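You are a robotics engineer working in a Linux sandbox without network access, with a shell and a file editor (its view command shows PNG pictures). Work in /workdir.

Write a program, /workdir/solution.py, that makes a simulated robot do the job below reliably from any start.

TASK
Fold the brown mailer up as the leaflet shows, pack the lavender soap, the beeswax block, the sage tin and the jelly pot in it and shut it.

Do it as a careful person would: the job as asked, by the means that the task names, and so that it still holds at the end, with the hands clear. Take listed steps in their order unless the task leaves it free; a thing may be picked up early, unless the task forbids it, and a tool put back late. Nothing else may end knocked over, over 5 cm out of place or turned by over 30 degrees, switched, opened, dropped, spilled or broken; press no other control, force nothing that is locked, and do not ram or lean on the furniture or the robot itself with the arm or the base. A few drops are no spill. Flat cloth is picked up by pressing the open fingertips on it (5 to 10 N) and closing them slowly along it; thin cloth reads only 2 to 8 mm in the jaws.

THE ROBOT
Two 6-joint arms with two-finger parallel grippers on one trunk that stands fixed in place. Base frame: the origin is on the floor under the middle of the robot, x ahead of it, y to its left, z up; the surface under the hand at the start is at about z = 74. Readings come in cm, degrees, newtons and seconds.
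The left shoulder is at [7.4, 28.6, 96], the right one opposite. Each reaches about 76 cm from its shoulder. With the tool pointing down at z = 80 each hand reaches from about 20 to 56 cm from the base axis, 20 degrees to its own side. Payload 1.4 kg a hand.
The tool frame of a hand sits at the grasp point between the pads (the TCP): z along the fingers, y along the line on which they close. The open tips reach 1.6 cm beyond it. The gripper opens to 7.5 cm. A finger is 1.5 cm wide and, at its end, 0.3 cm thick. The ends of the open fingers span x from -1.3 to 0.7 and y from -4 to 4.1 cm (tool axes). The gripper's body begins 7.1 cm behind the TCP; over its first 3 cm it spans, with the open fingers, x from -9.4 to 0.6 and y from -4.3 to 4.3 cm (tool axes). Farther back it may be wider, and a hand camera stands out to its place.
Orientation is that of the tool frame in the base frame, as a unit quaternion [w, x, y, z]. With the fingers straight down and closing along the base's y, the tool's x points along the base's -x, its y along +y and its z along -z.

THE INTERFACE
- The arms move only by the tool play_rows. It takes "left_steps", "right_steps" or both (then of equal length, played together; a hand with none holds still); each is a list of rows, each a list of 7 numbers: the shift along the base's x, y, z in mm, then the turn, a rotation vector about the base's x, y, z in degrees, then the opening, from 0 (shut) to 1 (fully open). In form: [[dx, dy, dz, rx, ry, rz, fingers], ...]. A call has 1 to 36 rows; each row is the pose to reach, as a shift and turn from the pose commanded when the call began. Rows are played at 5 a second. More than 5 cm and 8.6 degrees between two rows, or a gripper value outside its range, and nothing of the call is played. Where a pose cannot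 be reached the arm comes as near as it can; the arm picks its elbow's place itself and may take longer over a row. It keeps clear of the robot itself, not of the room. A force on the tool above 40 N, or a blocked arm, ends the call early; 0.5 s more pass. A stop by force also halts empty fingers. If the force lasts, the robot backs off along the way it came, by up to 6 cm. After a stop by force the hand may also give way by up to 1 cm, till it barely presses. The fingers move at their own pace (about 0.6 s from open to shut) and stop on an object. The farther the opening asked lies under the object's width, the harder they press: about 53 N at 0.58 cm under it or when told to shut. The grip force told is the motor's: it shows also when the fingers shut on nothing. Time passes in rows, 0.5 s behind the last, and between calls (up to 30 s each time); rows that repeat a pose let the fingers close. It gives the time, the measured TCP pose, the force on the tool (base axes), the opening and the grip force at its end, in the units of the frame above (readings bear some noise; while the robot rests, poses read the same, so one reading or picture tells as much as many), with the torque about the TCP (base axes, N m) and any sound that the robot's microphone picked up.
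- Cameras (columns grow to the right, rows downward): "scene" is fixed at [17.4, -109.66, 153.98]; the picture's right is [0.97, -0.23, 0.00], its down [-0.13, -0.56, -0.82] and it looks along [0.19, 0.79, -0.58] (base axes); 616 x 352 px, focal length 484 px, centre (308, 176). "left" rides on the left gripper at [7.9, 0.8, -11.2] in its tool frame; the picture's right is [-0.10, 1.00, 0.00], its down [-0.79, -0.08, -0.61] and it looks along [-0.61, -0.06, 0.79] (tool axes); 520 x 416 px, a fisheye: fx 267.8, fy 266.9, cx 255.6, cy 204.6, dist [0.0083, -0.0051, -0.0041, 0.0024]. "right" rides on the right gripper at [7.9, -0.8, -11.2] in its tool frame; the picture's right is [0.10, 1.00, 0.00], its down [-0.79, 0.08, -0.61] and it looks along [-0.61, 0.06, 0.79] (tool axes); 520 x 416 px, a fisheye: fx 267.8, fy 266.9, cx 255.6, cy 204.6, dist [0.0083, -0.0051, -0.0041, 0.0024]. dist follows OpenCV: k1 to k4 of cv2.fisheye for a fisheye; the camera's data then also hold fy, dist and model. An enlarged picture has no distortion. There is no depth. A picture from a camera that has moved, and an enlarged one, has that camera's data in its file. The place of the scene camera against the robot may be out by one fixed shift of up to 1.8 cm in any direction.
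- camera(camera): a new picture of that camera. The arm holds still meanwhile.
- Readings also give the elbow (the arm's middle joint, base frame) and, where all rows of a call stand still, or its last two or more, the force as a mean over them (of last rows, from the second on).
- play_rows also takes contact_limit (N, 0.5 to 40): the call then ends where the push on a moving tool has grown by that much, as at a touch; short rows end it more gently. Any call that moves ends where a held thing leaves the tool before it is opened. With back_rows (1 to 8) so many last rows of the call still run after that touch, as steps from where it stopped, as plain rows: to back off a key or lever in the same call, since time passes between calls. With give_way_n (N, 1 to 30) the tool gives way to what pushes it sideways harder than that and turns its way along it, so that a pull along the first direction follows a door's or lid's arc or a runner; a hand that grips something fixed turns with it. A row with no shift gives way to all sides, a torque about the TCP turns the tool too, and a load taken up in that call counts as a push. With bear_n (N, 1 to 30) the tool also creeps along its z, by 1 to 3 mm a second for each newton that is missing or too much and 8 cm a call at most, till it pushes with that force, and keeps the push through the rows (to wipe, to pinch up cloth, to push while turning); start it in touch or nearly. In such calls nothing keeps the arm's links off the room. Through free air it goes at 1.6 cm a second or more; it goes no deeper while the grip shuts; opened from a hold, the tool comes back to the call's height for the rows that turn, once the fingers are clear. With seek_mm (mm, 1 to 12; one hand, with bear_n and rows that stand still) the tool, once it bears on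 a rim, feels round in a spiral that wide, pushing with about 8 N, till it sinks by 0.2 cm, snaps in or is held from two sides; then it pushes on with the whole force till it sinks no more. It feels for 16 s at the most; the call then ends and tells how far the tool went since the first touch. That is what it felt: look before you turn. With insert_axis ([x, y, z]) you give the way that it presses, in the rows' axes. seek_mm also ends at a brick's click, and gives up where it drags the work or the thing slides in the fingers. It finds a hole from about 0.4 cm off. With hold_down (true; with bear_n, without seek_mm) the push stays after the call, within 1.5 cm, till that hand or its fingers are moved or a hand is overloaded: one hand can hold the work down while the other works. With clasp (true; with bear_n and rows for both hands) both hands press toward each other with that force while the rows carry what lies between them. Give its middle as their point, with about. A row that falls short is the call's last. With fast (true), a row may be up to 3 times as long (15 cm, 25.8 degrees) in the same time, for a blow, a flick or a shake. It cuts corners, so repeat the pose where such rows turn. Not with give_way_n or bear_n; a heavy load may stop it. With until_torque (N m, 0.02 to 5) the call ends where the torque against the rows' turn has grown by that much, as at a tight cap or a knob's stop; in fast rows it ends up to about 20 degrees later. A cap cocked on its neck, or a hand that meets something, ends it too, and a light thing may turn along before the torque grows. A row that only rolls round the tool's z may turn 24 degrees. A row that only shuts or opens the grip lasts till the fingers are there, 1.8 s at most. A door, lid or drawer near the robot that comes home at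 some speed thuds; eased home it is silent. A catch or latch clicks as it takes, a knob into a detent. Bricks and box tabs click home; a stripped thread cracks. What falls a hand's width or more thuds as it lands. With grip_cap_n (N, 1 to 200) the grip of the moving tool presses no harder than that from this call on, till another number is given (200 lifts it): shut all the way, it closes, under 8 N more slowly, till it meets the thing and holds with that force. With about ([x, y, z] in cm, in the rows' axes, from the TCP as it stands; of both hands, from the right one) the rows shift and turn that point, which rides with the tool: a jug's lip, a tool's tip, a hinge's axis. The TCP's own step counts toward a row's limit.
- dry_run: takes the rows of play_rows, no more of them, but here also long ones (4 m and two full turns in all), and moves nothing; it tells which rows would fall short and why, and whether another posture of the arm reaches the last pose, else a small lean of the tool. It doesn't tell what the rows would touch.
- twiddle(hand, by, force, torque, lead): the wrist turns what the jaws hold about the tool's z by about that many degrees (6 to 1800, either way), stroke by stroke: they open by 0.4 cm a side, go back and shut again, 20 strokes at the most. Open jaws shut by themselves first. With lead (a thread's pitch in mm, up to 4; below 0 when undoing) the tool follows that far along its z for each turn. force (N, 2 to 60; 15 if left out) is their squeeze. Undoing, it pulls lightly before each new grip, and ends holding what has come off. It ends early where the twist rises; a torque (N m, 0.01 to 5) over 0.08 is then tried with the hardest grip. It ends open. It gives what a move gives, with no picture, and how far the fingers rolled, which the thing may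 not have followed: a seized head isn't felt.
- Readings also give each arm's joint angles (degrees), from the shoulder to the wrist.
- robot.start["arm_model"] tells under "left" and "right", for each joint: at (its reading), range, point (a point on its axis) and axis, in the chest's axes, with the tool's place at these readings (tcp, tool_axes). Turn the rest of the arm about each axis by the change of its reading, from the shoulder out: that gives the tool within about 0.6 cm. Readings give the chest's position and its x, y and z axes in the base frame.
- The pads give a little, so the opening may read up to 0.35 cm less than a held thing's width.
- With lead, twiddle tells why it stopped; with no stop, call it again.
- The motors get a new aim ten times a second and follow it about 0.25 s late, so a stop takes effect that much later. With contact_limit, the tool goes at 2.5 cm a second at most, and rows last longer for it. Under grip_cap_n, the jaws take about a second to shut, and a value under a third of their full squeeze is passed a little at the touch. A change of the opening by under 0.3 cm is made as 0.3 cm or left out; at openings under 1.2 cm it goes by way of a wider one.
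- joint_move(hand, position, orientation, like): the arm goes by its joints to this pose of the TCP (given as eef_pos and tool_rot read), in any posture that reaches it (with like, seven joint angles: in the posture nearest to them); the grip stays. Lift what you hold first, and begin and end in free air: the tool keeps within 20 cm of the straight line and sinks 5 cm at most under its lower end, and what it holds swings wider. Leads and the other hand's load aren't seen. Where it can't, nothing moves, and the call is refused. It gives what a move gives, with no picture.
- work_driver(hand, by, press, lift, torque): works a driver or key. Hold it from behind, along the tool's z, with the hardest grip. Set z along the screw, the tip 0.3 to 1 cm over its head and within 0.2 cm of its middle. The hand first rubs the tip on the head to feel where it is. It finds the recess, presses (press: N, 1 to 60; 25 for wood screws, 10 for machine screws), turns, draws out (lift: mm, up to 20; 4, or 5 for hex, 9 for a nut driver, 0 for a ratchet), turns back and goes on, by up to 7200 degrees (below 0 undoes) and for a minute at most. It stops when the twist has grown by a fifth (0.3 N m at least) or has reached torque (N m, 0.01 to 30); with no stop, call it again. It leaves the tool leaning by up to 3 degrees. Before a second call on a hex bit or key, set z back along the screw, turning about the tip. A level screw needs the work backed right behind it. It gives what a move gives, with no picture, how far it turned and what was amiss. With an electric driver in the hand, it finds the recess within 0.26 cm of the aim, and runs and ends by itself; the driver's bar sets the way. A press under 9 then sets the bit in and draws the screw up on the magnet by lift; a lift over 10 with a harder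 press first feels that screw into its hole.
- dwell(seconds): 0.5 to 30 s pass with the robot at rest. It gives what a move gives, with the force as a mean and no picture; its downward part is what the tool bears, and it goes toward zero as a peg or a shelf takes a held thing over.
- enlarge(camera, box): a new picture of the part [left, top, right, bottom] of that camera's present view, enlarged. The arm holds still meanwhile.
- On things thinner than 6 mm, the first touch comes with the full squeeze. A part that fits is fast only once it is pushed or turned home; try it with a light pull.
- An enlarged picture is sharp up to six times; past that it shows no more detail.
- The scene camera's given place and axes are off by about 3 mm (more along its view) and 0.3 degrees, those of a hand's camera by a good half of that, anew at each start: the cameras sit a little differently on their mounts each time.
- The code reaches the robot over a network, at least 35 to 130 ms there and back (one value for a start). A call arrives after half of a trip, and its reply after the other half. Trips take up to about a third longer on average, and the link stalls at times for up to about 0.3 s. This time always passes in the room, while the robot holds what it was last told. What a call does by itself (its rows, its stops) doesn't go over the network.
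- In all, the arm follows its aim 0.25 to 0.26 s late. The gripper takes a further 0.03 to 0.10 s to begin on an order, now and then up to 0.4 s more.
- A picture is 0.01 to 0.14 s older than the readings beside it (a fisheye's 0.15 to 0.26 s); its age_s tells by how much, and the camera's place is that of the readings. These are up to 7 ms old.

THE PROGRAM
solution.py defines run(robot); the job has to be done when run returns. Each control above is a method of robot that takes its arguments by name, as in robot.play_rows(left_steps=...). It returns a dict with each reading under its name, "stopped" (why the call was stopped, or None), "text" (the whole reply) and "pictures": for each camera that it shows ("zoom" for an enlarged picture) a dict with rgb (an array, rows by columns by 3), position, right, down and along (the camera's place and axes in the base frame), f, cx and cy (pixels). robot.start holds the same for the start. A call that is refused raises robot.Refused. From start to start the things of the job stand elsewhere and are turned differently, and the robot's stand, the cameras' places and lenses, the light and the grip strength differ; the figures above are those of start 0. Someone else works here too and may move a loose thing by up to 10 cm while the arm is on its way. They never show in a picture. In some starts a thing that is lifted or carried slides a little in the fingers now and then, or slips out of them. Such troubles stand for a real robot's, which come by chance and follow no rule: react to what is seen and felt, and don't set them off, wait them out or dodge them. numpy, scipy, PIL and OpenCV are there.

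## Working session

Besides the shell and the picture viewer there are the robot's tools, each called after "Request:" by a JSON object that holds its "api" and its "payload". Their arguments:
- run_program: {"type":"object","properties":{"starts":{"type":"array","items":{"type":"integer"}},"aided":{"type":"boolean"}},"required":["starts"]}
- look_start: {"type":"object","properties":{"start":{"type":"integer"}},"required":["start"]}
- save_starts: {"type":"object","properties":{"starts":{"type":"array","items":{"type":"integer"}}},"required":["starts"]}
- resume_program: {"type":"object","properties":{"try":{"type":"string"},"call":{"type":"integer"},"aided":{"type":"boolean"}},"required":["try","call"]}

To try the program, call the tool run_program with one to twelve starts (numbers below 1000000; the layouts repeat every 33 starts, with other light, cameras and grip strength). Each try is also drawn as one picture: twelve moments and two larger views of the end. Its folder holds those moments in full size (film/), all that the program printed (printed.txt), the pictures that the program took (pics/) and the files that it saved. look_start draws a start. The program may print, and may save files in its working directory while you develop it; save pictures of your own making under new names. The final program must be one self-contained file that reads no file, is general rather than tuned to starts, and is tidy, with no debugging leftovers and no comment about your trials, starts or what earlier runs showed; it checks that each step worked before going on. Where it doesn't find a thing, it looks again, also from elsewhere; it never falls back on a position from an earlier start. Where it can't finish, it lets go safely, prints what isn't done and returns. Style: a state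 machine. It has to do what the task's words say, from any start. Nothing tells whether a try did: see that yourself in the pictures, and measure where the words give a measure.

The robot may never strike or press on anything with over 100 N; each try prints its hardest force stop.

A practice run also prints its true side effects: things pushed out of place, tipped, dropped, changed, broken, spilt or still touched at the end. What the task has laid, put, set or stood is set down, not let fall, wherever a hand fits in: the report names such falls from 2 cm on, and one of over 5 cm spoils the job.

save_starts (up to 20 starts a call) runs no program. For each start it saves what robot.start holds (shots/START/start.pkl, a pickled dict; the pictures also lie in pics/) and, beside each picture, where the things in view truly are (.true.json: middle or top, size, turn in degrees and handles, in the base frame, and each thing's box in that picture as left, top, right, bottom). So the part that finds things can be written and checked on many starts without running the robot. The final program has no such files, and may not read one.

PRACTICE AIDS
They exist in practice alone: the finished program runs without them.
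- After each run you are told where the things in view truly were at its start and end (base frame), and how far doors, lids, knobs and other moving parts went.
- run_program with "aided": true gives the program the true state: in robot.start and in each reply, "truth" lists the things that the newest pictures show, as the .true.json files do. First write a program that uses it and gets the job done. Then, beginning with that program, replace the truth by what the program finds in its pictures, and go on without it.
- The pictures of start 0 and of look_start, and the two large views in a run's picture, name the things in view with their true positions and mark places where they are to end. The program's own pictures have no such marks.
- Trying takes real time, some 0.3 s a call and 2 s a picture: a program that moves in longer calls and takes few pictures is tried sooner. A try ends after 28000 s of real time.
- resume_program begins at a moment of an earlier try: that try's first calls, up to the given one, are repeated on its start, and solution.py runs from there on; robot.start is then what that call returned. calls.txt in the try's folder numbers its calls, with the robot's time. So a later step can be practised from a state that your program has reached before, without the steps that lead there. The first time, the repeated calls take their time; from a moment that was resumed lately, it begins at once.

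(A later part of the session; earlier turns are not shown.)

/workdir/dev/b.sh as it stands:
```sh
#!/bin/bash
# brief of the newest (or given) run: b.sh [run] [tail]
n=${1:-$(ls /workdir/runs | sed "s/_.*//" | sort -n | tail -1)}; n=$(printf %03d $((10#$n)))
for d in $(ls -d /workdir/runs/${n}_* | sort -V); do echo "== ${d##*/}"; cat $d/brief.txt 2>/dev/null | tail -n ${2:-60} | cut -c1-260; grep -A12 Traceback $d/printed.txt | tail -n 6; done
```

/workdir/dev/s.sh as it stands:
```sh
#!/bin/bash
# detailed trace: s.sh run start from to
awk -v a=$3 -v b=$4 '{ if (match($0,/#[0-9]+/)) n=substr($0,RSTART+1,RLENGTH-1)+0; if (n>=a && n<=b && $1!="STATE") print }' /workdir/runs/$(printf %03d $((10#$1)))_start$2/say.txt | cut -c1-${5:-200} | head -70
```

Request:
{"api": "run_program", "payload": {"starts": [3,5,10,11,13,14,23], "aided": true}}

```text
start 3: the program ran to its end; ended at 731 s after 330 calls; force stops 0; side effects: none; picture: runs/083_start3/film.png
truly, at the start (base frame, cm): brown mailer middle [33.7, 5.3, 74.1], turned -118.0 degrees; lavender soap middle [52.6, -24.4, 75.2], turned 95.0 degrees; brown mailer inside top [34.1, 5.1, 74.3], turned -118.0 degrees; beeswax block middle [30.3, 33.9, 75.0], turned -141.0 degrees; sage tin middle [59.8, 21.9, 75.2], turned -174.0 degrees; jelly pot middle [35.0, -25.0, 75.9], turned -19.0 degrees; brown mailer left front ear middle [31.4, 20.4, 74.1], turned to -0.0 degrees (shut 90.0, open 0.0); brown mailer front wall middle [25.5, 9.7, 74.1], turned to 0.0 degrees (shut 90.0, open 0.0); brown mailer left outer wall middle [39.9, 16.8, 74.1], turned to 0.0 degrees (shut 90.0, open 0.0); brown mailer left wall top middle [41.5, 19.8, 74.1], turned to 0.0 degrees (shut 90.0, open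 0.0); brown mailer left inner wall middle [43.1, 22.9, 74.1], turned to 0.0 degrees (shut 90.0, open 0.0); brown mailer left back ear middle [47.6, 11.8, 74.1], turned to 0.0 degrees (shut 90.0, open 0.0); brown mailer right front ear middle [19.9, -1.2, 74.1], turned to -0.0 degrees (shut 90.0, open 0.0); brown mailer back wall middle [41.9, 0.9, 74.1], turned to -0.0 degrees (shut 90.0, open 0.0); brown mailer right outer wall middle [27.6, -6.2, 74.1], turned to 0.0 degrees (shut 90.0, open 0.0); brown mailer right wall top middle [25.9, -9.2, 74.1], turned to 0.0 degrees (shut 90.0, open 0.0)
truly, at the end (base frame, cm): brown mailer middle [44.3, -0.4, 74.6], turned -83.0 degrees; lavender soap middle [52.6, -24.5, 75.2], turned 96.0 degrees; brown mailer inside top [44.7, -0.4, 74.8], turned -83.0 degrees; beeswax block middle [30.3, 33.9, 75.0], turned -141.0 degrees; sage tin middle [48.0, 35.4, 75.2], turned -121.0 degrees; jelly pot middle [44.8, -33.2, 75.9], turned 80.0 degrees; brown mailer right lid wing middle [54.1, -9.8, 87.3], turned to 1.0 degrees (shut 90.0, open 0.0); brown mailer tuck flap middle [54.2, 1.7, 95.3], turned to 0.1 degrees (shut 90.0, open 0.0); brown mailer lid middle [52.8, 1.1, 86.7], turned to 4.7 degrees (shut 90.0, open 0.0); brown mailer right front ear middle [37.6, -13.5, 77.3], turned to 1.2 degrees (shut 90.0, open 0.0); brown mailer front wall middle [36.0, -1.3, 76.8], turned to 44.6 degrees (shut 90.0, open 0.0); brown mailer right outer wall middle [45.9, -13.3, 75.3], turned to 2.1 degrees (shut 90.0, open 0.0); brown mailer right back ear middle [52.6, -11.6, 78.1], turned to -0.8 degrees (shut 90.0, open 0.0); brown mailer right wall top middle [46.3, -16.8, 75.6], turned to 3.1 degrees (shut 90.0, open 0.0);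 brown mailer right inner wall middle [46.7, -20.1, 76.3], turned to 3.0 degrees (shut 90.0, open 0.0); brown mailer back wall middle [51.2, 0.5, 77.7], turned to 76.1 degrees (shut 90.0, open 0.0)
truly, parts that move: brown mailer left front ear turns from 90 (shut) to 0 (open) degrees: -0 at the start, -0 to 1.2 on the way, 1.2 at the end; brown mailer front wall turns from 90 (shut) to 0 (open) degrees: 0 at the start, 0 to 89.1 on the way, 44.6 at the end; brown mailer left outer wall turns from 90 (shut) to 0 (open) degrees: 0 at the start, -0.1 to 2.2 on the way, 2.1 at the end; brown mailer left wall top turns from 90 (shut) to 0 (open) degrees: 0 at the start, 0 to 1.3 on the way, 0.9 at the end; brown mailer left inner wall turns from 90 (shut) to 0 (open) degrees: 0 at the start, 0 to 1.2 on the way, 1 at the end; brown mailer left back ear turns from 90 (shut) to 0 (open) degrees: 0 at the start, -16 to 30.7 on the way, -1.5 at the end; brown mailer right front ear turns from 90 (shut) to 0 (open) degrees: -0 at the start, -0.5 to 1.9 on the way, 1.2 at the end; brown mailer back wall turns from 90 (shut) to 0 (open) degrees: -0 at the start, -0 to 85.1 on the way, 76.1 at the end
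back_wall: the mailer is not where it was
back_wall: the mailer is not where it was
front_wall: the mailer is not where it was
front_wall: not found: the mailer

start 5: the program ran to its end; ended at 1038 s after 448 calls; force stops 2, the hardest at 42 N; side effects: gift box left side is still touched; picture: runs/083_start5/film.png
truly, at the start (base frame, cm): brown mailer middle [44.5, -0.9, 74.1], turned -118.0 degrees; lavender soap middle [62.5, -34.5, 75.2], turned 167.0 degrees; brown mailer inside top [44.9, -1.1, 74.3], turned -118.0 degrees; beeswax block middle [68.6, 11.3, 75.0], turned 4.0 degrees; sage tin middle [38.1, 23.1, 75.2], turned 159.0 degrees; jelly pot middle [38.3, -37.3, 75.9], turned -58.0 degrees; brown mailer front wall middle [36.3, 3.4, 74.1], turned to 0.0 degrees (shut 90.0, open 0.0); brown mailer right front ear middle [30.7, -7.5, 74.1], turned to -0.0 degrees (shut 90.0, open 0.0); brown mailer right inner wall middle [35.3, -18.6, 74.1], turned to 0.0 degrees (shut 90.0, open 0.0); brown mailer right wall top middle [36.9, -15.6, 74.1], turned to 0.0 degrees (shut 90.0, open 0.0); brown mailer right outer wall middle [38.5, -12.5, 74.1], turned to 0.0 degrees (shut 90.0, open 0.0); brown mailer left front ear middle [42.0, 14.2, 74.1], turned to -0.0 degrees (shut 90.0, open 0.0); brown mailer right back ear middle [47.0, -16.0, 74.1], turned to 0.0 degrees (shut 90.0, open 0.0); brown mailer left outer wall middle [50.5, 10.6, 74.1], turned to 0.0 degrees (shut 90.0, open 0.0); brown mailer left wall top middle [52.1, 13.7, 74.1], turned to 0.0 degrees (shut 90.0, open 0.0); brown mailer back wall middle [52.8, -5.2, 74.1], turned to -0.0 degrees (shut 90.0, open 0.0)
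truly, at the end (base frame, cm): brown mailer middle [42.2, 0.7, 74.1], turned -89.0 degrees; lavender soap middle [62.5, -34.5, 75.2], turned 167.0 degrees; brown mailer inside top [42.6, 0.7, 74.3], turned -89.0 degrees; sage tin middle [44.6, 33.2, 75.2], turned -166.0 degrees; jelly pot middle [38.3, -37.3, 75.9], turned -58.0 degrees; brown mailer left outer wall middle [42.0, 13.7, 74.1], turned to -0.0 degrees (shut 90.0, open 0.0); brown mailer left wall top middle [42.0, 17.1, 74.2], turned to 1.1 degrees (shut 90.0, open 0.0); brown mailer left back ear middle [45.8, 10.4, 77.4], turned to 86.8 degrees (shut 90.0, open 0.0); brown mailer left front ear middle [38.3, 10.1, 77.5], turned to 89.5 degrees (shut 90.0, open 0.0); brown mailer left inner wall middle [41.9, 20.6, 74.2], turned to 0.1 degrees (shut 90.0, open 0.0); brown mailer right wall top middle [42.4, -13.1, 79.5], turned to 26.5 degrees (shut 90.0, open 0.0); brown mailer right inner wall middle [42.4, -10.3, 80.9], turned to 80.1 degrees (shut 90.0, open 0.0); brown mailer right front ear middle [38.6, -9.0, 77.5], turned to 87.7 degrees (shut 90.0, open 0.0); brown mailer right outer wall middle [42.4, -11.1, 76.6], turned to 51.9 degrees (shut 90.0, open 0.0); brown mailer left lid wing middle [49.0, 11.8, 86.5], turned to 1.4 degrees (shut 90.0, open 0.0); brown mailer right back ear middle [46.0, -8.9, 77.4], turned to 87.8 degrees (shut 90.0, open 0.0)
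truly, parts that move: brown mailer front wall turns from 90 (shut) to 0 (open) degrees: 0 at the start, 0 to 139.7 on the way, 81 at the end; brown mailer right front ear turns from 90 (shut) to 0 (open) degrees: -0 at the start, -7.2 to 149.2 on the way, 87.7 at the end; brown mailer right inner wall turns from 90 (shut) to 0 (open) degrees: 0 at the start, 0 to 135.2 on the way, 80.1 at the end; brown mailer right wall top turns from 90 (shut) to 0 (open) degrees: 0 at the start, -13 to 75.5 on the way, 26.5 at the end; brown mailer right outer wall turns from 90 (shut) to 0 (open) degrees: 0 at the start, -0.1 to 91 on the way, 51.9 at the end; brown mailer left front ear turns from 90 (shut) to 0 (open) degrees: -0 at the start, -7.2 to 150.4 on the way, 89.5 at the end; brown mailer right back ear turns from 90 (shut) to 0 (open) degrees: 0 at the start, -15.8 to 153.1 on the way, 87.8 at the end; brown mailer left outer wall turns from 90 (shut) to 0 (open) degrees: 0 at the start, 0 to 3.4 on the way, -0 at the end

start 10: the program ran to its end; ended at 408 s after 194 calls; force stops 0; side effects: gift box is still touched; gift box left side is still touched; gift box front is still touched; picture: runs/083_start10/film.png
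truly, at the start (base frame, cm): brown mailer middle [35.2, 4.5, 74.1], turned -119.0 degrees; lavender soap middle [59.9, -21.7, 75.2], turned 106.0 degrees; brown mailer inside top [35.6, 4.3, 74.3], turned -119.0 degrees; beeswax block middle [53.8, 28.5, 75.0], turned 67.0 degrees; sage tin middle [23.4, 25.3, 75.2], turned 151.0 degrees; jelly pot middle [25.3, -32.3, 75.9], turned -128.0 degrees; brown mailer left front ear middle [33.0, 19.6, 74.1], turned to -0.0 degrees (shut 90.0, open 0.0); brown mailer right outer wall middle [29.0, -7.0, 74.1], turned to 0.0 degrees (shut 90.0, open 0.0); brown mailer right wall top middle [27.3, -10.0, 74.1], turned to 0.0 degrees (shut 90.0, open 0.0); brown mailer left outer wall middle [41.4, 15.9, 74.1], turned to 0.0 degrees (shut 90.0, open 0.0); brown mailer right back ear middle [37.4, -10.7, 74.1], turned to 0.0 degrees (shut 90.0, open 0.0); brown mailer right inner wall middle [25.7, -13.0, 74.1], turned to 0.0 degrees (shut 90.0, open 0.0); brown mailer left wall top middle [43.1, 19.0, 74.1], turned to 0.0 degrees (shut 90.0, open 0.0); brown mailer left inner wall middle [44.7, 22.0, 74.1], turned to 0.0 degrees (shut 90.0, open 0.0); brown mailer front wall middle [27.1, 8.9, 74.1], turned to 0.0 degrees (shut 90.0, open 0.0); brown mailer right front ear middle [21.3, -1.9, 74.1], turned to -0.0 degrees (shut 90.0, open 0.0)
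truly, at the end (base frame, cm): brown mailer middle [40.2, -13.1, 93.8], turned -89.0 degrees; lavender soap middle [59.9, -21.7, 75.2], turned 106.0 degrees; brown mailer inside top [40.5, -13.1, 93.6], turned -89.0 degrees; beeswax block middle [53.9, 28.6, 75.0], turned 66.0 degrees; sage tin middle [23.4, 25.3, 75.2], turned 151.0 degrees; jelly pot middle [25.3, -32.3, 75.9], turned -128.0 degrees; brown mailer left outer wall middle [39.5, -0.2, 92.6], turned to -9.4 degrees (shut 90.0, open 0.0); brown mailer left front ear middle [34.0, -0.5, 99.2], turned to 0.4 degrees (shut 90.0, open 0.0); brown mailer front wall middle [34.0, -12.7, 100.2], turned to -36.3 degrees (shut 90.0, open 0.0); brown mailer left wall top middle [39.0, 3.2, 92.0], turned to -1.2 degrees (shut 90.0, open 0.0); brown mailer left inner wall middle [38.5, 6.5, 91.4], turned to 1.1 degrees (shut 90.0, open 0.0); brown mailer left back ear middle [46.1, -1.3, 86.6], turned to -0.2 degrees (shut 90.0, open 0.0); brown mailer back wall middle [46.4, -13.5, 87.5], turned to 38.5 degrees (shut 90.0, open 0.0); brown mailer left lid wing middle [54.6, -2.4, 88.6], turned to 25.6 degrees (shut 90.0, open 0.0); brown mailer lid middle [55.0, -13.3, 88.5], turned to 39.6 degrees (shut 90.0, open 0.0); brown mailer right lid wing middle [55.2, -24.3, 89.4], turned to -0.8 degrees (shut 90.0, open 0.0)
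truly, parts that move: brown mailer left front ear turns from 90 (shut) to 0 (open) degrees: -0 at the start, -0 to 0.4 on the way, 0.4 at the end; brown mailer right outer wall turns from 90 (shut) to 0 (open) degrees: 0 at the start, 0 to 5.5 on the way, 1.2 at the end; brown mailer right wall top turns from 90 (shut) to 0 (open) degrees: 0 at the start, 0 to 0.6 on the way, 0.6 at the end; brown mailer left outer wall turns from 90 (shut) to 0 (open) degrees: 0 at the start, -26.3 to 2.3 on the way, -9.4 at the end; brown mailer right back ear turns from 90 (shut) to 0 (open) degrees: 0 at the start, -9.8 to 2.9 on the way, 0.2 at the end; brown mailer right inner wall turns from 90 (shut) to 0 (open) degrees: 0 at the start, 0 to 0.1 on the way, 0.1 at the end; brown mailer left wall top turns from 90 (shut) to 0 (open) degrees: 0 at the start, -4.1 to 9.4 on the way, -1.2 at the end; brown mailer left inner wall turns from 90 (shut) to 0 (open) degrees: 0 at the start, -0.5 to 16.1 on the way, 1.1 at the end
front_wall: the mailer is not where it was
front_wall: not found: the mailer

start 11: the program ran to its end; ended at 452 s after 215 calls; force stops 0; side effects: none; picture: runs/083_start11/film.png
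truly, at the start (base frame, cm): brown mailer middle [44.4, 5.7, 74.1], turned -55.0 degrees; lavender soap middle [58.8, -24.7, 75.2], turned 170.0 degrees; brown mailer inside top [44.7, 5.9, 74.3], turned -55.0 degrees; beeswax block middle [42.5, 31.4, 75.0], turned -110.0 degrees; sage tin middle [32.6, 31.6, 75.2], turned 131.0 degrees; jelly pot middle [50.2, -31.7, 75.9], turned -18.0 degrees; brown mailer left outer wall middle [36.9, 16.3, 74.1], turned to 0.0 degrees (shut 90.0, open 0.0); brown mailer left wall top middle [34.9, 19.2, 74.1], turned to 0.0 degrees (shut 90.0, open 0.0); brown mailer left inner wall middle [32.9, 22.0, 74.1], turned to 0.0 degrees (shut 90.0, open 0.0); brown mailer left front ear middle [29.8, 10.4, 74.1], turned to -0.0 degrees (shut 90.0, open 0.0); brown mailer left back ear middle [44.8, 21.0, 74.1], turned to 0.0 degrees (shut 90.0, open 0.0); brown mailer front wall middle [36.8, 0.4, 74.1], turned to 0.0 degrees (shut 90.0, open 0.0); brown mailer back wall middle [52.0, 11.0, 74.1], turned to -0.0 degrees (shut 90.0, open 0.0); brown mailer left lid wing middle [53.2, 25.4, 74.1], turned to 0.0 degrees (shut 90.0, open 0.0); brown mailer lid middle [59.4, 16.3, 74.1], turned to -0.0 degrees (shut 90.0, open 0.0); brown mailer right outer wall middle [51.8, -4.9, 74.1], turned to 0.0 degrees (shut 90.0, open 0.0)
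truly, at the end (base frame, cm): brown mailer middle [41.7, 0.3, 74.1], turned -88.0 degrees; lavender soap middle [58.8, -24.7, 75.2], turned 170.0 degrees; brown mailer inside top [42.1, 0.3, 74.3], turned -88.0 degrees; beeswax block middle [42.0, 44.9, 75.0], turned -157.0 degrees; sage tin middle [32.6, 31.6, 75.2], turned 131.0 degrees; jelly pot middle [50.2, -31.7, 75.9], turned -18.0 degrees; brown mailer left lid wing middle [49.4, 11.7, 86.4], turned to -1.1 degrees (shut 90.0, open 0.0); brown mailer tuck flap middle [50.9, 0.7, 95.0], turned to -0.0 degrees (shut 90.0, open 0.0); brown mailer right lid wing middle [50.2, -10.4, 86.4], turned to 1.3 degrees (shut 90.0, open 0.0); brown mailer lid middle [49.8, 0.7, 86.3], turned to 4.5 degrees (shut 90.0, open 0.0); brown mailer right front ear middle [33.6, -12.3, 75.9], turned to 1.2 degrees (shut 90.0, open 0.0); brown mailer left front ear middle [32.6, 12.2, 75.9], turned to 0.1 degrees (shut 90.0, open 0.0); brown mailer left back ear middle [48.0, 12.8, 77.1], turned to -1.9 degrees (shut 90.0, open 0.0); brown mailer right back ear middle [49.0, -11.6, 77.1], turned to -1.2 degrees (shut 90.0, open 0.0); brown mailer right outer wall middle [42.2, -12.7, 74.2], turned to 0.7 degrees (shut 90.0, open 0.0); brown mailer front wall middle [33.0, 0.0, 75.9], turned to 35.0 degrees (shut 90.0, open 0.0)
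truly, parts that move: brown mailer left outer wall turns from 90 (shut) to 0 (open) degrees: 0 at the start, -0.1 to 0.8 on the way, 0.3 at the end; brown mailer left wall top turns from 90 (shut) to 0 (open) degrees: 0 at the start, 0 to 1.3 on the way, 1.1 at the end; brown mailer left inner wall turns from 90 (shut) to 0 (open) degrees: 0 at the start, 0 to 0.8 on the way, 0.8 at the end; brown mailer left front ear turns from 90 (shut) to 0 (open) degrees: -0 at the start, -0 to 0.1 on the way, 0.1 at the end; brown mailer left back ear turns from 90 (shut) to 0 (open) degrees: 0 at the start, -14.6 to 31.8 on the way, -1.9 at the end; brown mailer front wall turns from 90 (shut) to 0 (open) degrees: 0 at the start, 0 to 35.1 on the way, 35 at the end; brown mailer back wall turns from 90 (shut) to 0 (open) degrees: -0 at the start, -0 to 90.4 on the way, 78.5 at the end; brown mailer left lid wing turns from 90 (shut) to 0 (open) degrees: 0 at the start, -3.6 to 5.6 on the way, -1.1 at the end
front_wall: the mailer is not where it was
front_wall: the hands find no room

start 13: the program ran to its end; ended at 326 s after 184 calls; force stops 1, the hardest at 40 N; side effects: gift box is still touched; picture: runs/083_start13/film.png
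truly, at the start (base frame, cm): brown mailer middle [35.6, -8.7, 74.1], turned -106.0 degrees; lavender soap middle [57.1, -30.9, 75.2], turned -87.0 degrees; brown mailer inside top [36.0, -8.8, 74.3], turned -106.0 degrees; beeswax block middle [40.1, 28.6, 75.0], turned 69.0 degrees; sage tin middle [30.0, 24.7, 75.2], turned 97.0 degrees; jelly pot middle [51.2, -38.6, 75.9], turned 95.0 degrees; brown mailer left front ear middle [30.3, 5.6, 74.1], turned to -0.0 degrees (shut 90.0, open 0.0); brown mailer left wall top middle [40.3, 7.1, 74.1], turned to 0.0 degrees (shut 90.0, open 0.0); brown mailer left outer wall middle [39.3, 3.8, 74.1], turned to 0.0 degrees (shut 90.0, open 0.0); brown mailer left inner wall middle [41.3, 10.4, 74.1], turned to 0.0 degrees (shut 90.0, open 0.0); brown mailer front wall middle [26.7, -6.1, 74.1], turned to 0.0 degrees (shut 90.0, open 0.0); brown mailer left back ear middle [47.9, 0.4, 74.1], turned to 0.0 degrees (shut 90.0, open 0.0); brown mailer back wall middle [44.6, -11.3, 74.1], turned to -0.0 degrees (shut 90.0, open 0.0); brown mailer right front ear middle [23.4, -17.8, 74.1], turned to -0.0 degrees (shut 90.0, open 0.0); brown mailer left lid wing middle [56.6, -3.4, 74.1], turned to 0.0 degrees (shut 90.0, open 0.0); brown mailer right inner wall middle [30.0, -27.8, 74.1], turned to 0.0 degrees (shut 90.0, open 0.0)
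truly, at the end (base frame, cm): brown mailer middle [35.2, -8.8, 74.1], turned -106.0 degrees; lavender soap middle [57.1, -30.9, 75.2], turned -87.0 degrees; brown mailer inside top [35.6, -8.9, 74.3], turned -106.0 degrees; beeswax block middle [44.6, 35.3, 75.0], turned 8.0 degrees; jelly pot middle [51.2, -38.6, 75.9], turned 95.0 degrees; brown mailer left lid wing middle [55.7, -3.0, 77.2], turned to 0.1 degrees (shut 90.0, open 0.0); brown mailer back wall middle [44.1, -11.3, 74.9], turned to 14.4 degrees (shut 90.0, open 0.0); brown mailer front wall middle [26.3, -6.3, 74.2], turned to 0.1 degrees (shut 90.0, open 0.0); brown mailer right outer wall middle [31.7, -21.3, 74.2], turned to 0.4 degrees (shut 90.0, open 0.0); brown mailer left back ear middle [47.1, 0.5, 75.4], turned to 11.3 degrees (shut 90.0, open 0.0); brown mailer right back ear middle [40.7, -23.0, 75.0], turned to 1.3 degrees (shut 90.0, open 0.0); brown mailer right front ear middle [23.1, -18.1, 74.2], turned to 1.2 degrees (shut 90.0, open 0.0); brown mailer right wall top middle [30.8, -24.7, 74.2], turned to 0.1 degrees (shut 90.0, open 0.0); brown mailer left outer wall middle [38.7, 3.7, 74.2], turned to 0.0 degrees (shut 90.0, open 0.0); brown mailer right inner wall middle [29.9, -28.0, 74.2], turned to 0.0 degrees (shut 90.0, open 0.0); brown mailer left front ear middle [29.6, 5.4, 74.2], turned to -0.0 degrees (shut 90.0, open 0.0)
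truly, parts that move: brown mailer left front ear turns from 90 (shut) to 0 (open) degrees: -0 at the start, -0 to -0 on the way, -0 at the end; brown mailer left wall top turns from 90 (shut) to 0 (open) degrees: 0 at the start, 0 to 0 on the way, -0 at the end; brown mailer left outer wall turns from 90 (shut) to 0 (open) degrees: 0 at the start, -0.1 to 0 on the way, 0 at the end; brown mailer left inner wall turns from 90 (shut) to 0 (open) degrees: 0 at the start, 0 to 0 on the way, -0 at the end; brown mailer front wall turns from 90 (shut) to 0 (open) degrees: 0 at the start, 0 to 0.1 on the way, 0.1 at the end; brown mailer left back ear turns from 90 (shut) to 0 (open) degrees: 0 at the start, 0 to 29 on the way, 11.3 at the end; brown mailer back wall turns from 90 (shut) to 0 (open) degrees: -0 at the start, -0 to 34.4 on the way, 14.4 at the end; brown mailer right front ear turns from 90 (shut) to 0 (open) degrees: -0 at the start, -0 to 1.3 on the way, 1.2 at the end
back_wall: the mailer is not where it was
back_wall: the mailer is not where it was

start 14: the program ran to its end; ended at 769 s after 335 calls; force stops 0; side effects: gift box is still touched; picture: runs/083_start14/film.png
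truly, at the start (base frame, cm): brown mailer middle [43.5, 1.9, 74.1], turned -81.0 degrees; lavender soap middle [59.7, -13.4, 75.2], turned 84.0 degrees; brown mailer inside top [43.9, 2.0, 74.3], turned -81.0 degrees; beeswax block middle [50.0, 40.0, 75.0], turned -17.0 degrees; sage tin middle [40.6, 39.3, 75.2], turned 140.0 degrees; jelly pot middle [48.9, -30.1, 75.9], turned -163.0 degrees; brown mailer right front ear middle [36.3, -11.5, 74.1], turned to -0.0 degrees (shut 90.0, open 0.0); brown mailer front wall middle [34.4, 0.5, 74.1], turned to 0.0 degrees (shut 90.0, open 0.0); brown mailer right outer wall middle [45.5, -10.9, 74.1], turned to 0.0 degrees (shut 90.0, open 0.0); brown mailer right wall top middle [46.0, -14.4, 74.1], turned to 0.0 degrees (shut 90.0, open 0.0); brown mailer right inner wall middle [46.5, -17.7, 74.1], turned to 0.0 degrees (shut 90.0, open 0.0); brown mailer left inner wall middle [40.5, 21.6, 74.1], turned to 0.0 degrees (shut 90.0, open 0.0); brown mailer left wall top middle [41.0, 18.2, 74.1], turned to 0.0 degrees (shut 90.0, open 0.0); brown mailer left front ear middle [32.6, 12.7, 74.1], turned to -0.0 degrees (shut 90.0, open 0.0); brown mailer left outer wall middle [41.6, 14.8, 74.1], turned to 0.0 degrees (shut 90.0, open 0.0); brown mailer right back ear middle [54.4, -8.8, 74.1], turned to 0.0 degrees (shut 90.0, open 0.0)
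truly, at the end (base frame, cm): brown mailer middle [41.8, -0.8, 74.1], turned -85.0 degrees; lavender soap middle [59.7, -13.4, 75.2], turned 84.0 degrees; brown mailer inside top [42.2, -0.8, 74.3], turned -85.0 degrees; beeswax block middle [50.0, 40.0, 75.0], turned -17.0 degrees; sage tin middle [40.6, 39.3, 75.2], turned 140.0 degrees; jelly pot middle [48.9, -30.1, 75.9], turned -163.0 degrees; brown mailer front wall middle [35.0, -1.4, 77.2], turned to 77.2 degrees (shut 90.0, open 0.0); brown mailer right front ear middle [38.4, -10.2, 77.7], turned to 99.2 degrees (shut 90.0, open 0.0); brown mailer left front ear middle [36.9, 8.3, 77.7], turned to 90.6 degrees (shut 90.0, open 0.0); brown mailer back wall middle [49.1, -0.2, 77.1], turned to 69.3 degrees (shut 90.0, open 0.0); brown mailer left back ear middle [45.6, 9.2, 77.9], turned to 87.1 degrees (shut 90.0, open 0.0); brown mailer left outer wall middle [40.7, 12.1, 74.2], turned to 0.0 degrees (shut 90.0, open 0.0); brown mailer right back ear middle [47.3, -10.1, 77.9], turned to 85.8 degrees (shut 90.0, open 0.0); brown mailer right outer wall middle [42.9, -13.8, 74.2], turned to 0.5 degrees (shut 90.0, open 0.0); brown mailer right wall top middle [43.3, -17.2, 74.2], turned to -0.5 degrees (shut 90.0, open 0.0); brown mailer right inner wall middle [43.6, -20.7, 74.2], turned to -0.3 degrees (shut 90.0, open 0.0)
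truly, parts that move: brown mailer right front ear turns from 90 (shut) to 0 (open) degrees: -0 at the start, -22.8 to 166.1 on the way, 99.2 at the end; brown mailer front wall turns from 90 (shut) to 0 (open) degrees: 0 at the start, 0 to 146.1 on the way, 77.2 at the end; brown mailer right outer wall turns from 90 (shut) to 0 (open) degrees: 0 at the start, 0 to 3.4 on the way, 0.5 at the end; brown mailer right wall top turns from 90 (shut) to 0 (open) degrees: 0 at the start, -0.8 to 0.6 on the way, -0.5 at the end; brown mailer right inner wall turns from 90 (shut) to 0 (open) degrees: 0 at the start, -0.9 to 0 on the way, -0.3 at the end; brown mailer left inner wall turns from 90 (shut) to 0 (open) degrees: 0 at the start, 0 to 0.9 on the way, 0.7 at the end; brown mailer left wall top turns from 90 (shut) to 0 (open) degrees: 0 at the start, 0 to 1.3 on the way, 0.8 at the end; brown mailer left front ear turns from 90 (shut) to 0 (open) degrees: -0 at the start, -22.8 to 151.6 on the way, 90.6 at the end
back_wall: the mailer is not where it was

start 23: the program ran to its end; ended at 977 s after 439 calls; force stops 0; side effects: none; picture: runs/083_start23/film.png
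truly, at the start (base frame, cm): brown mailer middle [35.3, -15.4, 74.1], turned -112.0 degrees; lavender soap middle [25.7, -41.4, 75.2], turned 22.0 degrees; brown mailer inside top [35.7, -15.5, 74.3], turned -112.0 degrees; beeswax block middle [39.9, 25.6, 75.0], turned -90.0 degrees; sage tin middle [29.8, 12.2, 75.2], turned -129.0 degrees; jelly pot middle [44.0, -43.4, 75.9], turned -57.0 degrees; brown mailer left front ear middle [31.5, -0.6, 74.1], turned to -0.0 degrees (shut 90.0, open 0.0); brown mailer right wall top middle [29.0, -30.6, 74.1], turned to 0.0 degrees (shut 90.0, open 0.0); brown mailer right outer wall middle [30.3, -27.4, 74.1], turned to 0.0 degrees (shut 90.0, open 0.0); brown mailer right inner wall middle [27.7, -33.8, 74.1], turned to 0.0 degrees (shut 90.0, open 0.0); brown mailer right front ear middle [22.1, -23.2, 74.1], turned to -0.0 degrees (shut 90.0, open 0.0); brown mailer front wall middle [26.7, -11.8, 74.1], turned to 0.0 degrees (shut 90.0, open 0.0); brown mailer right back ear middle [39.1, -30.2, 74.1], turned to 0.0 degrees (shut 90.0, open 0.0); brown mailer left outer wall middle [40.2, -3.4, 74.1], turned to 0.0 degrees (shut 90.0, open 0.0); brown mailer left wall top middle [41.6, -0.1, 74.1], turned to 0.0 degrees (shut 90.0, open 0.0); brown mailer left inner wall middle [42.9, 3.0, 74.1], turned to 0.0 degrees (shut 90.0, open 0.0)
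truly, at the end (base frame, cm): brown mailer middle [41.1, -0.4, 74.2], turned -89.0 degrees; lavender soap middle [25.7, -41.4, 75.2], turned 22.0 degrees; brown mailer inside top [41.5, -0.4, 74.3], turned -89.0 degrees; beeswax block middle [44.0, 32.4, 75.0], turned 4.0 degrees; sage tin middle [35.5, 38.5, 75.2], turned 52.0 degrees; jelly pot middle [42.2, -53.8, 75.9], turned -138.0 degrees; brown mailer tuck flap middle [46.3, -0.3, 95.2], turned to -1.0 degrees (shut 90.0, open 0.0); brown mailer right lid wing middle [47.2, -11.4, 86.5], turned to -1.3 degrees (shut 90.0, open 0.0); brown mailer right wall top middle [41.2, -9.9, 80.4], turned to 93.6 degrees (shut 90.0, open 0.0); brown mailer lid middle [47.0, -0.3, 86.4], turned to 6.5 degrees (shut 90.0, open 0.0); brown mailer right front ear middle [37.7, -9.9, 77.3], turned to 89.5 degrees (shut 90.0, open 0.0); brown mailer right inner wall middle [41.2, -9.5, 77.3], turned to 85.7 degrees (shut 90.0, open 0.0); brown mailer right outer wall middle [41.2, -10.2, 77.3], turned to 89.6 degrees (shut 90.0, open 0.0); brown mailer right back ear middle [44.7, -9.9, 77.3], turned to 89.5 degrees (shut 90.0, open 0.0); brown mailer front wall middle [34.8, -0.5, 77.3], turned to 88.0 degrees (shut 90.0, open 0.0); brown mailer back wall middle [47.3, -0.3, 77.3], turned to 87.9 degrees (shut 90.0, open 0.0)
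truly, parts that move: brown mailer left front ear turns from 90 (shut) to 0 (open) degrees: -0 at the start, -20.3 to 147.1 on the way, 87.9 at the end; brown mailer right wall top turns from 90 (shut) to 0 (open) degrees: 0 at the start, 0 to 94.9 on the way, 93.6 at the end; brown mailer right outer wall turns from 90 (shut) to 0 (open) degrees: 0 at the start, -0.1 to 90.4 on the way, 89.6 at the end; brown mailer right inner wall turns from 90 (shut) to 0 (open) degrees: 0 at the start, 0 to 102.7 on the way, 85.7 at the end; brown mailer right front ear turns from 90 (shut) to 0 (open) degrees: -0 at the start, -20.3 to 161.4 on the way, 89.5 at the end; brown mailer front wall turns from 90 (shut) to 0 (open) degrees: 0 at the start, 0 to 145.1 on the way, 88 at the end; brown mailer right back ear turns from 90 (shut) to 0 (open) degrees: 0 at the start, -13.7 to 154.6 on the way, 89.5 at the end; brown mailer left outer wall turns from 90 (shut) to 0 (open) degrees: 0 at the start, 0 to 3.3 on the way, -0 at the end
side_walls: the hands find no room
side_walls: the hands find no room
```

```bash
cd /workdir/dev; ./b.sh | cut -c1-170 | head -190
```

```text
== 083_start3
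#0 survey | BOX 33.7 5.3 -28
#16 clear | POT [44.8 -33.2 75.9]
#36 clear | TIN [48. 35.4 75.2]
#60 back_wall flick_ear:l | beL 10
#85 back_wall pry:l | back 21 beL 15
#122 back_wall bend:back !! #142 Tro the mailer is not where it was @ watch<gauge | BOX 33.6 4.6 -31 back 15(b45) wL 24(b0)
#142 recover | wL 24(b0)
#153 back_wall bend:back | back 36
#174 back_wall bend:back !! #197 Tro the mailer is not where it was @ watch<inspect<gauge | BOX 25.7 6.1 -1 boxerr[7.7 -1.2 -30.1] back 30(b104) beL 15(b-6) beR 0(b-6)
#197 recover | 
#208 back_wall bend:back | back 34
#229 back_wall bend:back haul | BOX 32.1 3.0 -1
#244 back_wall bend:back | back 85 lid 6(b3) beL -2(b-6)
#262 front_wall haul scoop_front:r !! #308 Tro the mailer is not where it was @ watch<gauge | BOX 44.3 -0.4 7 t3 boxerr[-0.7 0.3 -6.6] front 45(b52) back 76(b86) beL -2(b
#308 recover !! #319 Tro not found: the mailer @  | boxerr[-0.7 0.3 -6.6] front 45(b52) back 76(b86) beL -2(b13) tR 3(b0)
#319 recover !! #330 Tro not found: the mailer @  | boxerr[-0.7 0.3 -6.6] front 45(b52) back 76(b86) beL -2(b13)
END #330 cpu 116 real 952
== 083_start5
#0 survey | BOX 44.5 -0.9 -28
#14 clear | TIN [44.6 33.2 75.2]
#34 back_wall flick_ear:r | 
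#50 back_wall flick_ear:r | 
#63 back_wall flick_ear:r | beR 13
#76 back_wall pry:r | back 22
#111 back_wall bend:back | back 39
#131 back_wall bend:back | back 84 beL -1(b-8) beR -2
#150 front_wall haul scoop_front:l | BOX 45.8 0.5 -12 boxerr[-1.9 0.4 1.3] front 46(b58) back 79(b72)
#199 front_wall haul bend:front | BOX 43.2 0.2 -3 front 83
#235 ears haul bend:feL | BOX 41.6 0.4 -2 front 75 feL 90
#270 ears bend:beL | back 69 beL 87
#282 ears bend:feR | feR 90
#303 ears bend:beR | beR 92
#318 side_walls raise_flap:r | oR 37
#336 side_walls bend:front | front 84
#356 side_walls bend:back | back 85
#376 side_walls roll:r | oR 51 tR 41(b74) iR 66(b32)
#403 side_walls roll:r | tR 16(b30) iR 71(b54)
#429 side_walls roll:r | BOX 42.2 0.7 1 tR 26(b30) iR 80(b76)
END #448 cpu 103 real 1408
== 083_start10
#0 survey | BOX 35.2 4.5 -29
#14 back_wall flick_ear:l | beL 10
#36 back_wall pry:l | back 19 beL 17
#73 back_wall bend:back | back 31 wL 22
#95 back_wall bend:back | back 84(b87) lid 8(b4) beL -2
#117 front_wall haul scoop_front:r !! #170 Tro the mailer is not where it was @ watch<gauge | BOX 33.1 -13.8 -12 t23 boxerr[10. 13.9 10.8] front -14(b52) back 54(b85) lid
#170 recover !! #182 Tro not found: the mailer @  | BOX 40.3 -13.0 1 t58 boxerr[2.8 13.1 -2.2] front -36(b52) back 47(b85) lid 40(b4) oL -9(b0)
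#182 recover !! #194 Tro not found: the mailer @  | boxerr[2.9 13.2 -2.2] front -36(b52) back 38(b85) lid 40(b4) oL -9(b0)
END #194 cpu 66 real 636
== 083_start11
#0 survey | BOX 44.4 5.7 35 SOAP [58.8 -24.7 75.2] err[0.1 -0.9 -2.2]
#16 clear | BLOCK [42. 44.9 75.]
#42 back_wall flick_ear:l | beL 10
#60 back_wall pry:l | back 25 wL -2(b-7)
#94 back_wall bend:back | back 39
#114 back_wall bend:back | back 84 lid 5 beL -2
#135 front_wall haul scoop_front:r !! #178 Tro the mailer is not where it was @ watch<gauge | BOX 45.3 0.6 9 boxerr[-0.9 -1. -4.4] front 35(b52) back 78(b84)
#178 recover | 
#189 front_wall haul bend:front !! #205 NoR the hands find no room @ choose<prepare<bend<crease | BOX 41.7 0.3 2
#205 recover | 
#215 front_wall bend:front !! #215 NoR the hands find no room @ choose<prepare<bend<crease | 
END #215 cpu 41 real 559
== 083_start13
#0 survey | BOX 35.6 -8.7 -16
#16 clear | BLOCK [44.6 35.3 75.]
#44 clear | TIN [36. 38.2 75.2]
#68 back_wall flick_ear:l | beL 9
#87 back_wall pry:l | back 14 beL 11(b0)
#125 back_wall bend:back !! #139 Tro the mailer is not where it was @ watch<approach<prepare<bend | beL 11(b1)
#139 recover | beL 11(b0)
#150 back_wall bend:back !! #161 Tro the mailer is not where it was @ watch<approach<prepare<bend | beL 11(b1)
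#161 recover | beL 11(b1)
#172 back_wall bend:back !! #184 Tro the mailer is not where it was @ watch<approach<prepare<bend | beL 11(b1)
END #184 cpu 34 real 432
== 083_start14
#0 survey | BOX 43.5 1.9 9
#14 back_wall flick_ear:l | 
#33 back_wall flick_ear:l | beL 9
#47 back_wall pry:l | back 22 beL 11(b5)
#85 back_wall bend:back !! #101 Tro the mailer is not where it was @ watch<gauge | back 39(b43) wL 4(b1)
#101 recover | 
#113 back_wall bend:back | back 84 lid 5 beL -2
#132 front_wall haul scoop_front:r | BOX 44.6 -1.4 10 front 47 back 76
#178 front_wall haul bend:front | BOX 41.9 -0.9 5 front 87 feL -10 feR -10
#212 ears bend:feL | front 75 feL 91
#234 ears bend:beL | back 70 beL 87
#244 ears bend:feR | feR 99
#264 ears bend:beR | beR 86
#277 side_walls raise_flap:r | 
#296 side_walls raise_flap:r | 
#308 side_walls raise_flap:r | 
#322 side_walls raise_flap:r | 
END #335 cpu 85 real 1043
== 083_start23
#0 survey | BOX 35.3 -15.4 -22
#14 clear | POT [42.2 -53.8 75.9]
#35 clear | BLOCK [44. 32.4 75.]
#60 clear | TIN [35.5 38.5 75.2]
#82 back_wall flick_ear:r | beR 14
#105 back_wall pry:r | back 28
#142 back_wall bend:back | back 40
#161 back_wall bend:back | back 84(b88) lid 7(b2) beR -2
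#180 front_wall haul scoop_front:l | BOX 42.9 -0.5 -5 front 51 back 73
#233 front_wall haul bend:front | BOX 40.9 -0.5 0 front 87 feL -9 feR -9
#266 ears bend:feL | front 75 feL 88
#287 ears bend:beL | back 68 beL 88
#298 ears bend:feR | feR 97
#317 ears bend:beR | beR 93(b90)
#330 side_walls raise_flap:r | oR 38
#349 side_walls bend:front | front 87
#370 side_walls bend:back | back 85(b90)
#391 side_walls roll:r=2 press_home:r | oR 90 tR 95(b90) iR 86(b90) feR 90(b97)
#416 side_walls raise_flap:l !! #416 NoR the hands find no room @ choose<prepare<flick<raise_flap | feR 90(b97)
#416 recover | feR 90(b97)
#428 side_walls raise_flap:l !! #428 NoR the hands find no room @ choose<prepare<flick<raise_flap | feR 90(b97)
#428 recover | feR 90(b99)
#439 side_walls raise_flap:l !! #439 NoR the hands find no room @ choose<prepare<flick<raise_flap | feR 90(b99)
END #439 cpu 91 real 1225
```

```bash
cd /workdir/dev; ./s.sh 83 5 376 448 175 | grep -v "^   #.*look"| head -48; echo; ./s.sh 83 23 391 415 175| grep -v "^   #.*look"
```

```text
#377 let_go<hold r[-2.2 0.3 3.] lag[-0.1 0. 0.2] F[1 0 -1] w0.0 | front 81
#381 touch_down<hold l[-0.5 13.8 0.9] lag[0.2 0. 0.1] F[-1 0 0] w0.0 | 
#384 touch_down<hold l[-0.2 13.8 0.5] lag[-0.1 -0. -0.3] F[1 1 4] w0.0 | 
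#385 bear_down<hold l[-0.3 13.9 0.2] lag[0. -0.1 0.2] F[2 0 15] w0.0 | 
#392 roll r[-1.9 -9.4 2.2] lag[0.3 -0. -0.2] F[-2 0 8] w0.9 | innerR 111 outerR 90 topR 69 backearR 90
#393 grip<roll r[-1.9 -9.4 2.2] lag[0.3 -0. -0.2] F[-1 -1 8] w0.8 | 
#394 grip<roll r[-1.9 -9.4 2.2] lag[0.3 -0. -0.2] F[-1 0 8] w0.8 | 
#395 roll<side_walls r[-1.9 -9.4 2.3] lag[0.4 0.1 -0.1] F[-2 0 7] w0.9 | 
#396 roll<side_walls r[-2. -9.5 2.1] lag[0.5 0.2 0.] F[0 -1 15] w0.9 | 
#397 roll<side_walls r[-2.2 -9.6 1.6] lag[0.7 0.3 0.6] F[0 0 17] w0.9 | 
#398 roll<side_walls r[-2.5 -9.8 0.7] lag[1. 0.5 1.4] F[3 1 16] w0.9 | innerR 108 topR 72
#399 roll<side_walls r[-1.9 -9.4 1.1] lag[0.4 0.1 1.] F[-1 1 -2] w0.9 | 
#400 grip<roll r[-2. -9.3 1.1] lag[0.5 0. 1.] F[0 1 -1] w3.0 | innerR 104 topR 65
#401 roll<side_walls r[-1.7 -8.9 9.4] lag[0.2 -0.4 0.2] F[0 1 -2] w3.0 | innerR 66 topR 41 outerR 51
#376 side_walls roll:r | oR 51 tR 41(b74) iR 66(b32)
   plan plan_roll<choose<roll r 0.0 0s (28 39 c165) (28 0 c180) [ -4.2 -15.8  10.1]
   plan plan_hold<choose<roll l 1.9 1s (28 -11 c-177) (28 -11 c-177) [0.5 5.7 0.6]
   plan plan_roll<choose<roll r 0.0 0s (28 39 c165) (28 0 c180) [ -4.2 -15.8  10.1]
#408 roll r[-0.6 -8.2 7.] lag[-0.3 -0.1 -1.2] F[-5 -8 9] w3.6 | BOX 41.8 0.5 0 t3 outerL 3 topR 1 innerR 113 outerR 82 frontearR 132 backearR 92
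#409 grip<roll r[-0.5 -8.2 7.1] lag[-0.4 -0.2 -1.2] F[-3 -6 7] w3.1 | topR -4 innerR 117 outerR 85
#410 grip<roll r[-0.5 -8.1 7.1] lag[-0.4 -0.2 -1.2] F[-4 -6 7] w3.0 | frontearR 130
#411 grip<roll r[-0.5 -8.1 7.1] lag[-0.4 -0.2 -1.2] F[-4 -5 7] w2.9 | topR -6 innerR 118
#412 grip<roll r[-0.5 -8.1 7.1] lag[-0.4 -0.2 -1.2] F[-4 -4 5] w2.9 | 
#414 roll<side_walls r[-0.4 -8.5 6.4] lag[-0.1 -0.1 -0.3] F[-2 -1 5] w3.0 | BOX 41.9 0.6 0 t0 outerL 0 topR 4 innerR 110 frontearR 127
#415 roll<side_walls r[-0.6 -8.7 5.5] lag[-0.9 -0.6 -3.4] F[-11 -5 35] w3.0 | outerR 87
#419 roll<side_walls r[-0.3 -8.3 6.2] lag[0. -0. -0.] F[0 0 1] w3.1 | topR 11 innerR 106 frontearR 121
#423 roll<side_walls r[-0.2 -8. 5.8] lag[-0. -0. -0.] F[0 -2 1] w3.3 | topR 6 innerR 112 frontearR 117
#425 roll<side_walls r[-0.2 -8.1 5.8] lag[0. -0.1 -0.2] F[-2 -1 6] w3.3 | 
#426 grip<roll r[-0.2 -8.1 5.8] lag[0. -0.1 -0.2] F[-1 0 3] w3.3 | frontearR 114
#427 roll<side_walls r[-0.1 -8.2 13.] lag[-0. 0. 0.1] F[0 0 -1] w3.0 | innerR 71 topR 16 frontearR 88 outerR 51
#403 side_walls roll:r | tR 16(b30) iR 71(b54)
   plan plan_roll<choose<roll r 0.0 0s (28 22 c169) (28 0 c180) [ -1.5 -10.9  11.6]
   plan plan_hold<choose<roll l 1.9 1s (28 -11 c-177) (28 -11 c-177) [0.5 5.7 0.6]
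   plan plan_roll<choose<roll r 0.0 0s (28 22 c169) (28 0 c180) [ -1.5 -10.9  11.6]
#435 roll r[-1.4 -7.9 6.] lag[-0. -0.2 -0.4] F[-3 -4 6] w3.4 | BOX 42.2 0.7 1 t1 topR -11 innerR 124 frontearR 125 outerR 90 backearR 90
#436 grip<roll r[-1.3 -8. 6.] lag[-0.1 -0.1 -0.4] F[-1 -5 4] w2.8 | topR -13 innerR 130 frontearR 116 backearR 98
#437 grip<roll r[-1.4 -8.1 6.] lag[-0. 0. -0.4] F[-1 -4 4] w2.6 | frontearR 113
#438 grip<roll r[-1.4 -8.2 5.9] lag[-0. 0.1 -0.4] F[0 -4 4] w2.4 | innerR 134 frontearR 110
#439 grip<roll r[-1.4 -8.8 5.9] lag[0. 0.8 -0.3] F[-1 -2 1] w1.0 | topR 24 frontearR 90 backearR 90
#440 roll<side_walls r[-0.7 -9.2 4.] lag[-0.8 -0.1 -1.8] F[-3 -2 12] w1.0 | topR 51 innerR 124
#441 roll<side_walls r[-1.2 -9.4 1.2] lag[-0.3 0.1 0.9] F[2 1 9] w0.9 | innerR 120 topR 59
#442 roll<side_walls r[-1.4 -9.4 0.8] lag[-0.1 0.1 1.3] F[3 2 10] w0.9 | 
#443 roll<side_walls r[-1.9 -9.6 0.2] lag[0.4 0.3 1.9] F[4 2 13] w0.9 | 
#444 roll<side_walls r[-1.3 -9.2 0.7] lag[-0.2 -0.1 1.4] F[2 2 -2] w0.9 | 
#445 grip<roll r[-1.5 -9.4 0.8] lag[0. 0.1 1.4] F[1 1 -1] w3.0 | topR 52
#446 roll<side_walls r[-1.6 -9.1 9.6] lag[0.1 -0.2 0.] F[-1 0 -1] w3.0 | innerR 83 frontearR 88 topR 26 outerR 54 backearR 88
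#447 TRAVEL right True innerR 80 outerR 52
#429 side_walls roll:r | BOX 42.2 0.7 1 tR 26(b30) iR 80(b76)

#392 let_go<hold r[3.1 0.3 3.2] lag[-0.2 0.1 0.1] F[0 0 -1] w0.0 | 
#396 touch_down<hold l[-0.3 13.8 1.] lag[0.2 -0.2 0.2] F[1 -1 1] w0.0 | 
#399 touch_down<hold l[0. 13.7 0.3] lag[-0.1 -0.1 -0.] F[0 0 3] w0.0 | 
#400 bear_down<hold l[0.2 13.9 0.3] lag[0.1 -0.3 0.2] F[-2 0 16] w0.0 | 
#405 roll r[0.4 -9.6 2.4] lag[0.2 0.4 -0.2] F[-3 -1 7] w1.0 | innerR 103 outerR 90 frontearR 90 topR 78 backearR 90
#406 grip<roll r[0.4 -9.6 2.4] lag[0.2 0.4 -0.1] F[-5 -2 8] w0.9 | 
#407 grip<roll r[0.5 -9.6 2.4] lag[0.2 0.4 -0.1] F[-5 -1 8] w0.9 | 
#408 roll<side_walls r[0.5 -9.6 2.4] lag[0. 0.3 -0.3] F[-4 0 8] w0.9 | 
#409 roll<side_walls r[0.3 -9.7 1.9] lag[0.2 0.4 0.3] F[-1 -1 13] w0.9 | innerR 101 topR 80 heard: click, click
#410 roll<side_walls r[0.5 -9.6 2.] lag[0. 0.3 0.1] F[-4 -1 6] w0.9 | 
#411 grip<roll r[0.4 -9.4 1.9] lag[0.1 0.1 0.2] F[0 -1 1] w3.0 | 
#412 roll<side_walls r[0.7 -9.2 9.9] lag[-0.2 -0.1 -0.2] F[0 0 0] w3.0 | 
   plan press_home<side_walls r 0.1 0s (10 0 c-60) (10 0 c-60) [ 1.2 -9.6  8.8]
#415 press_home<side_walls r[1. -9.3 6.4] lag[0.4 -0.2 0.3] F[-3 1 21] w0.0 | topR 95 innerR 86
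#391 side_walls roll:r=2 press_home:r | oR 90 tR 95(b90) iR 86(b90) feR 90(b97)
   plan plan_flick<plan_flap_f l 3.4 0s (24 -14 c-173) (24 -14 c-173) [-0.5 22.3  1.9]
```

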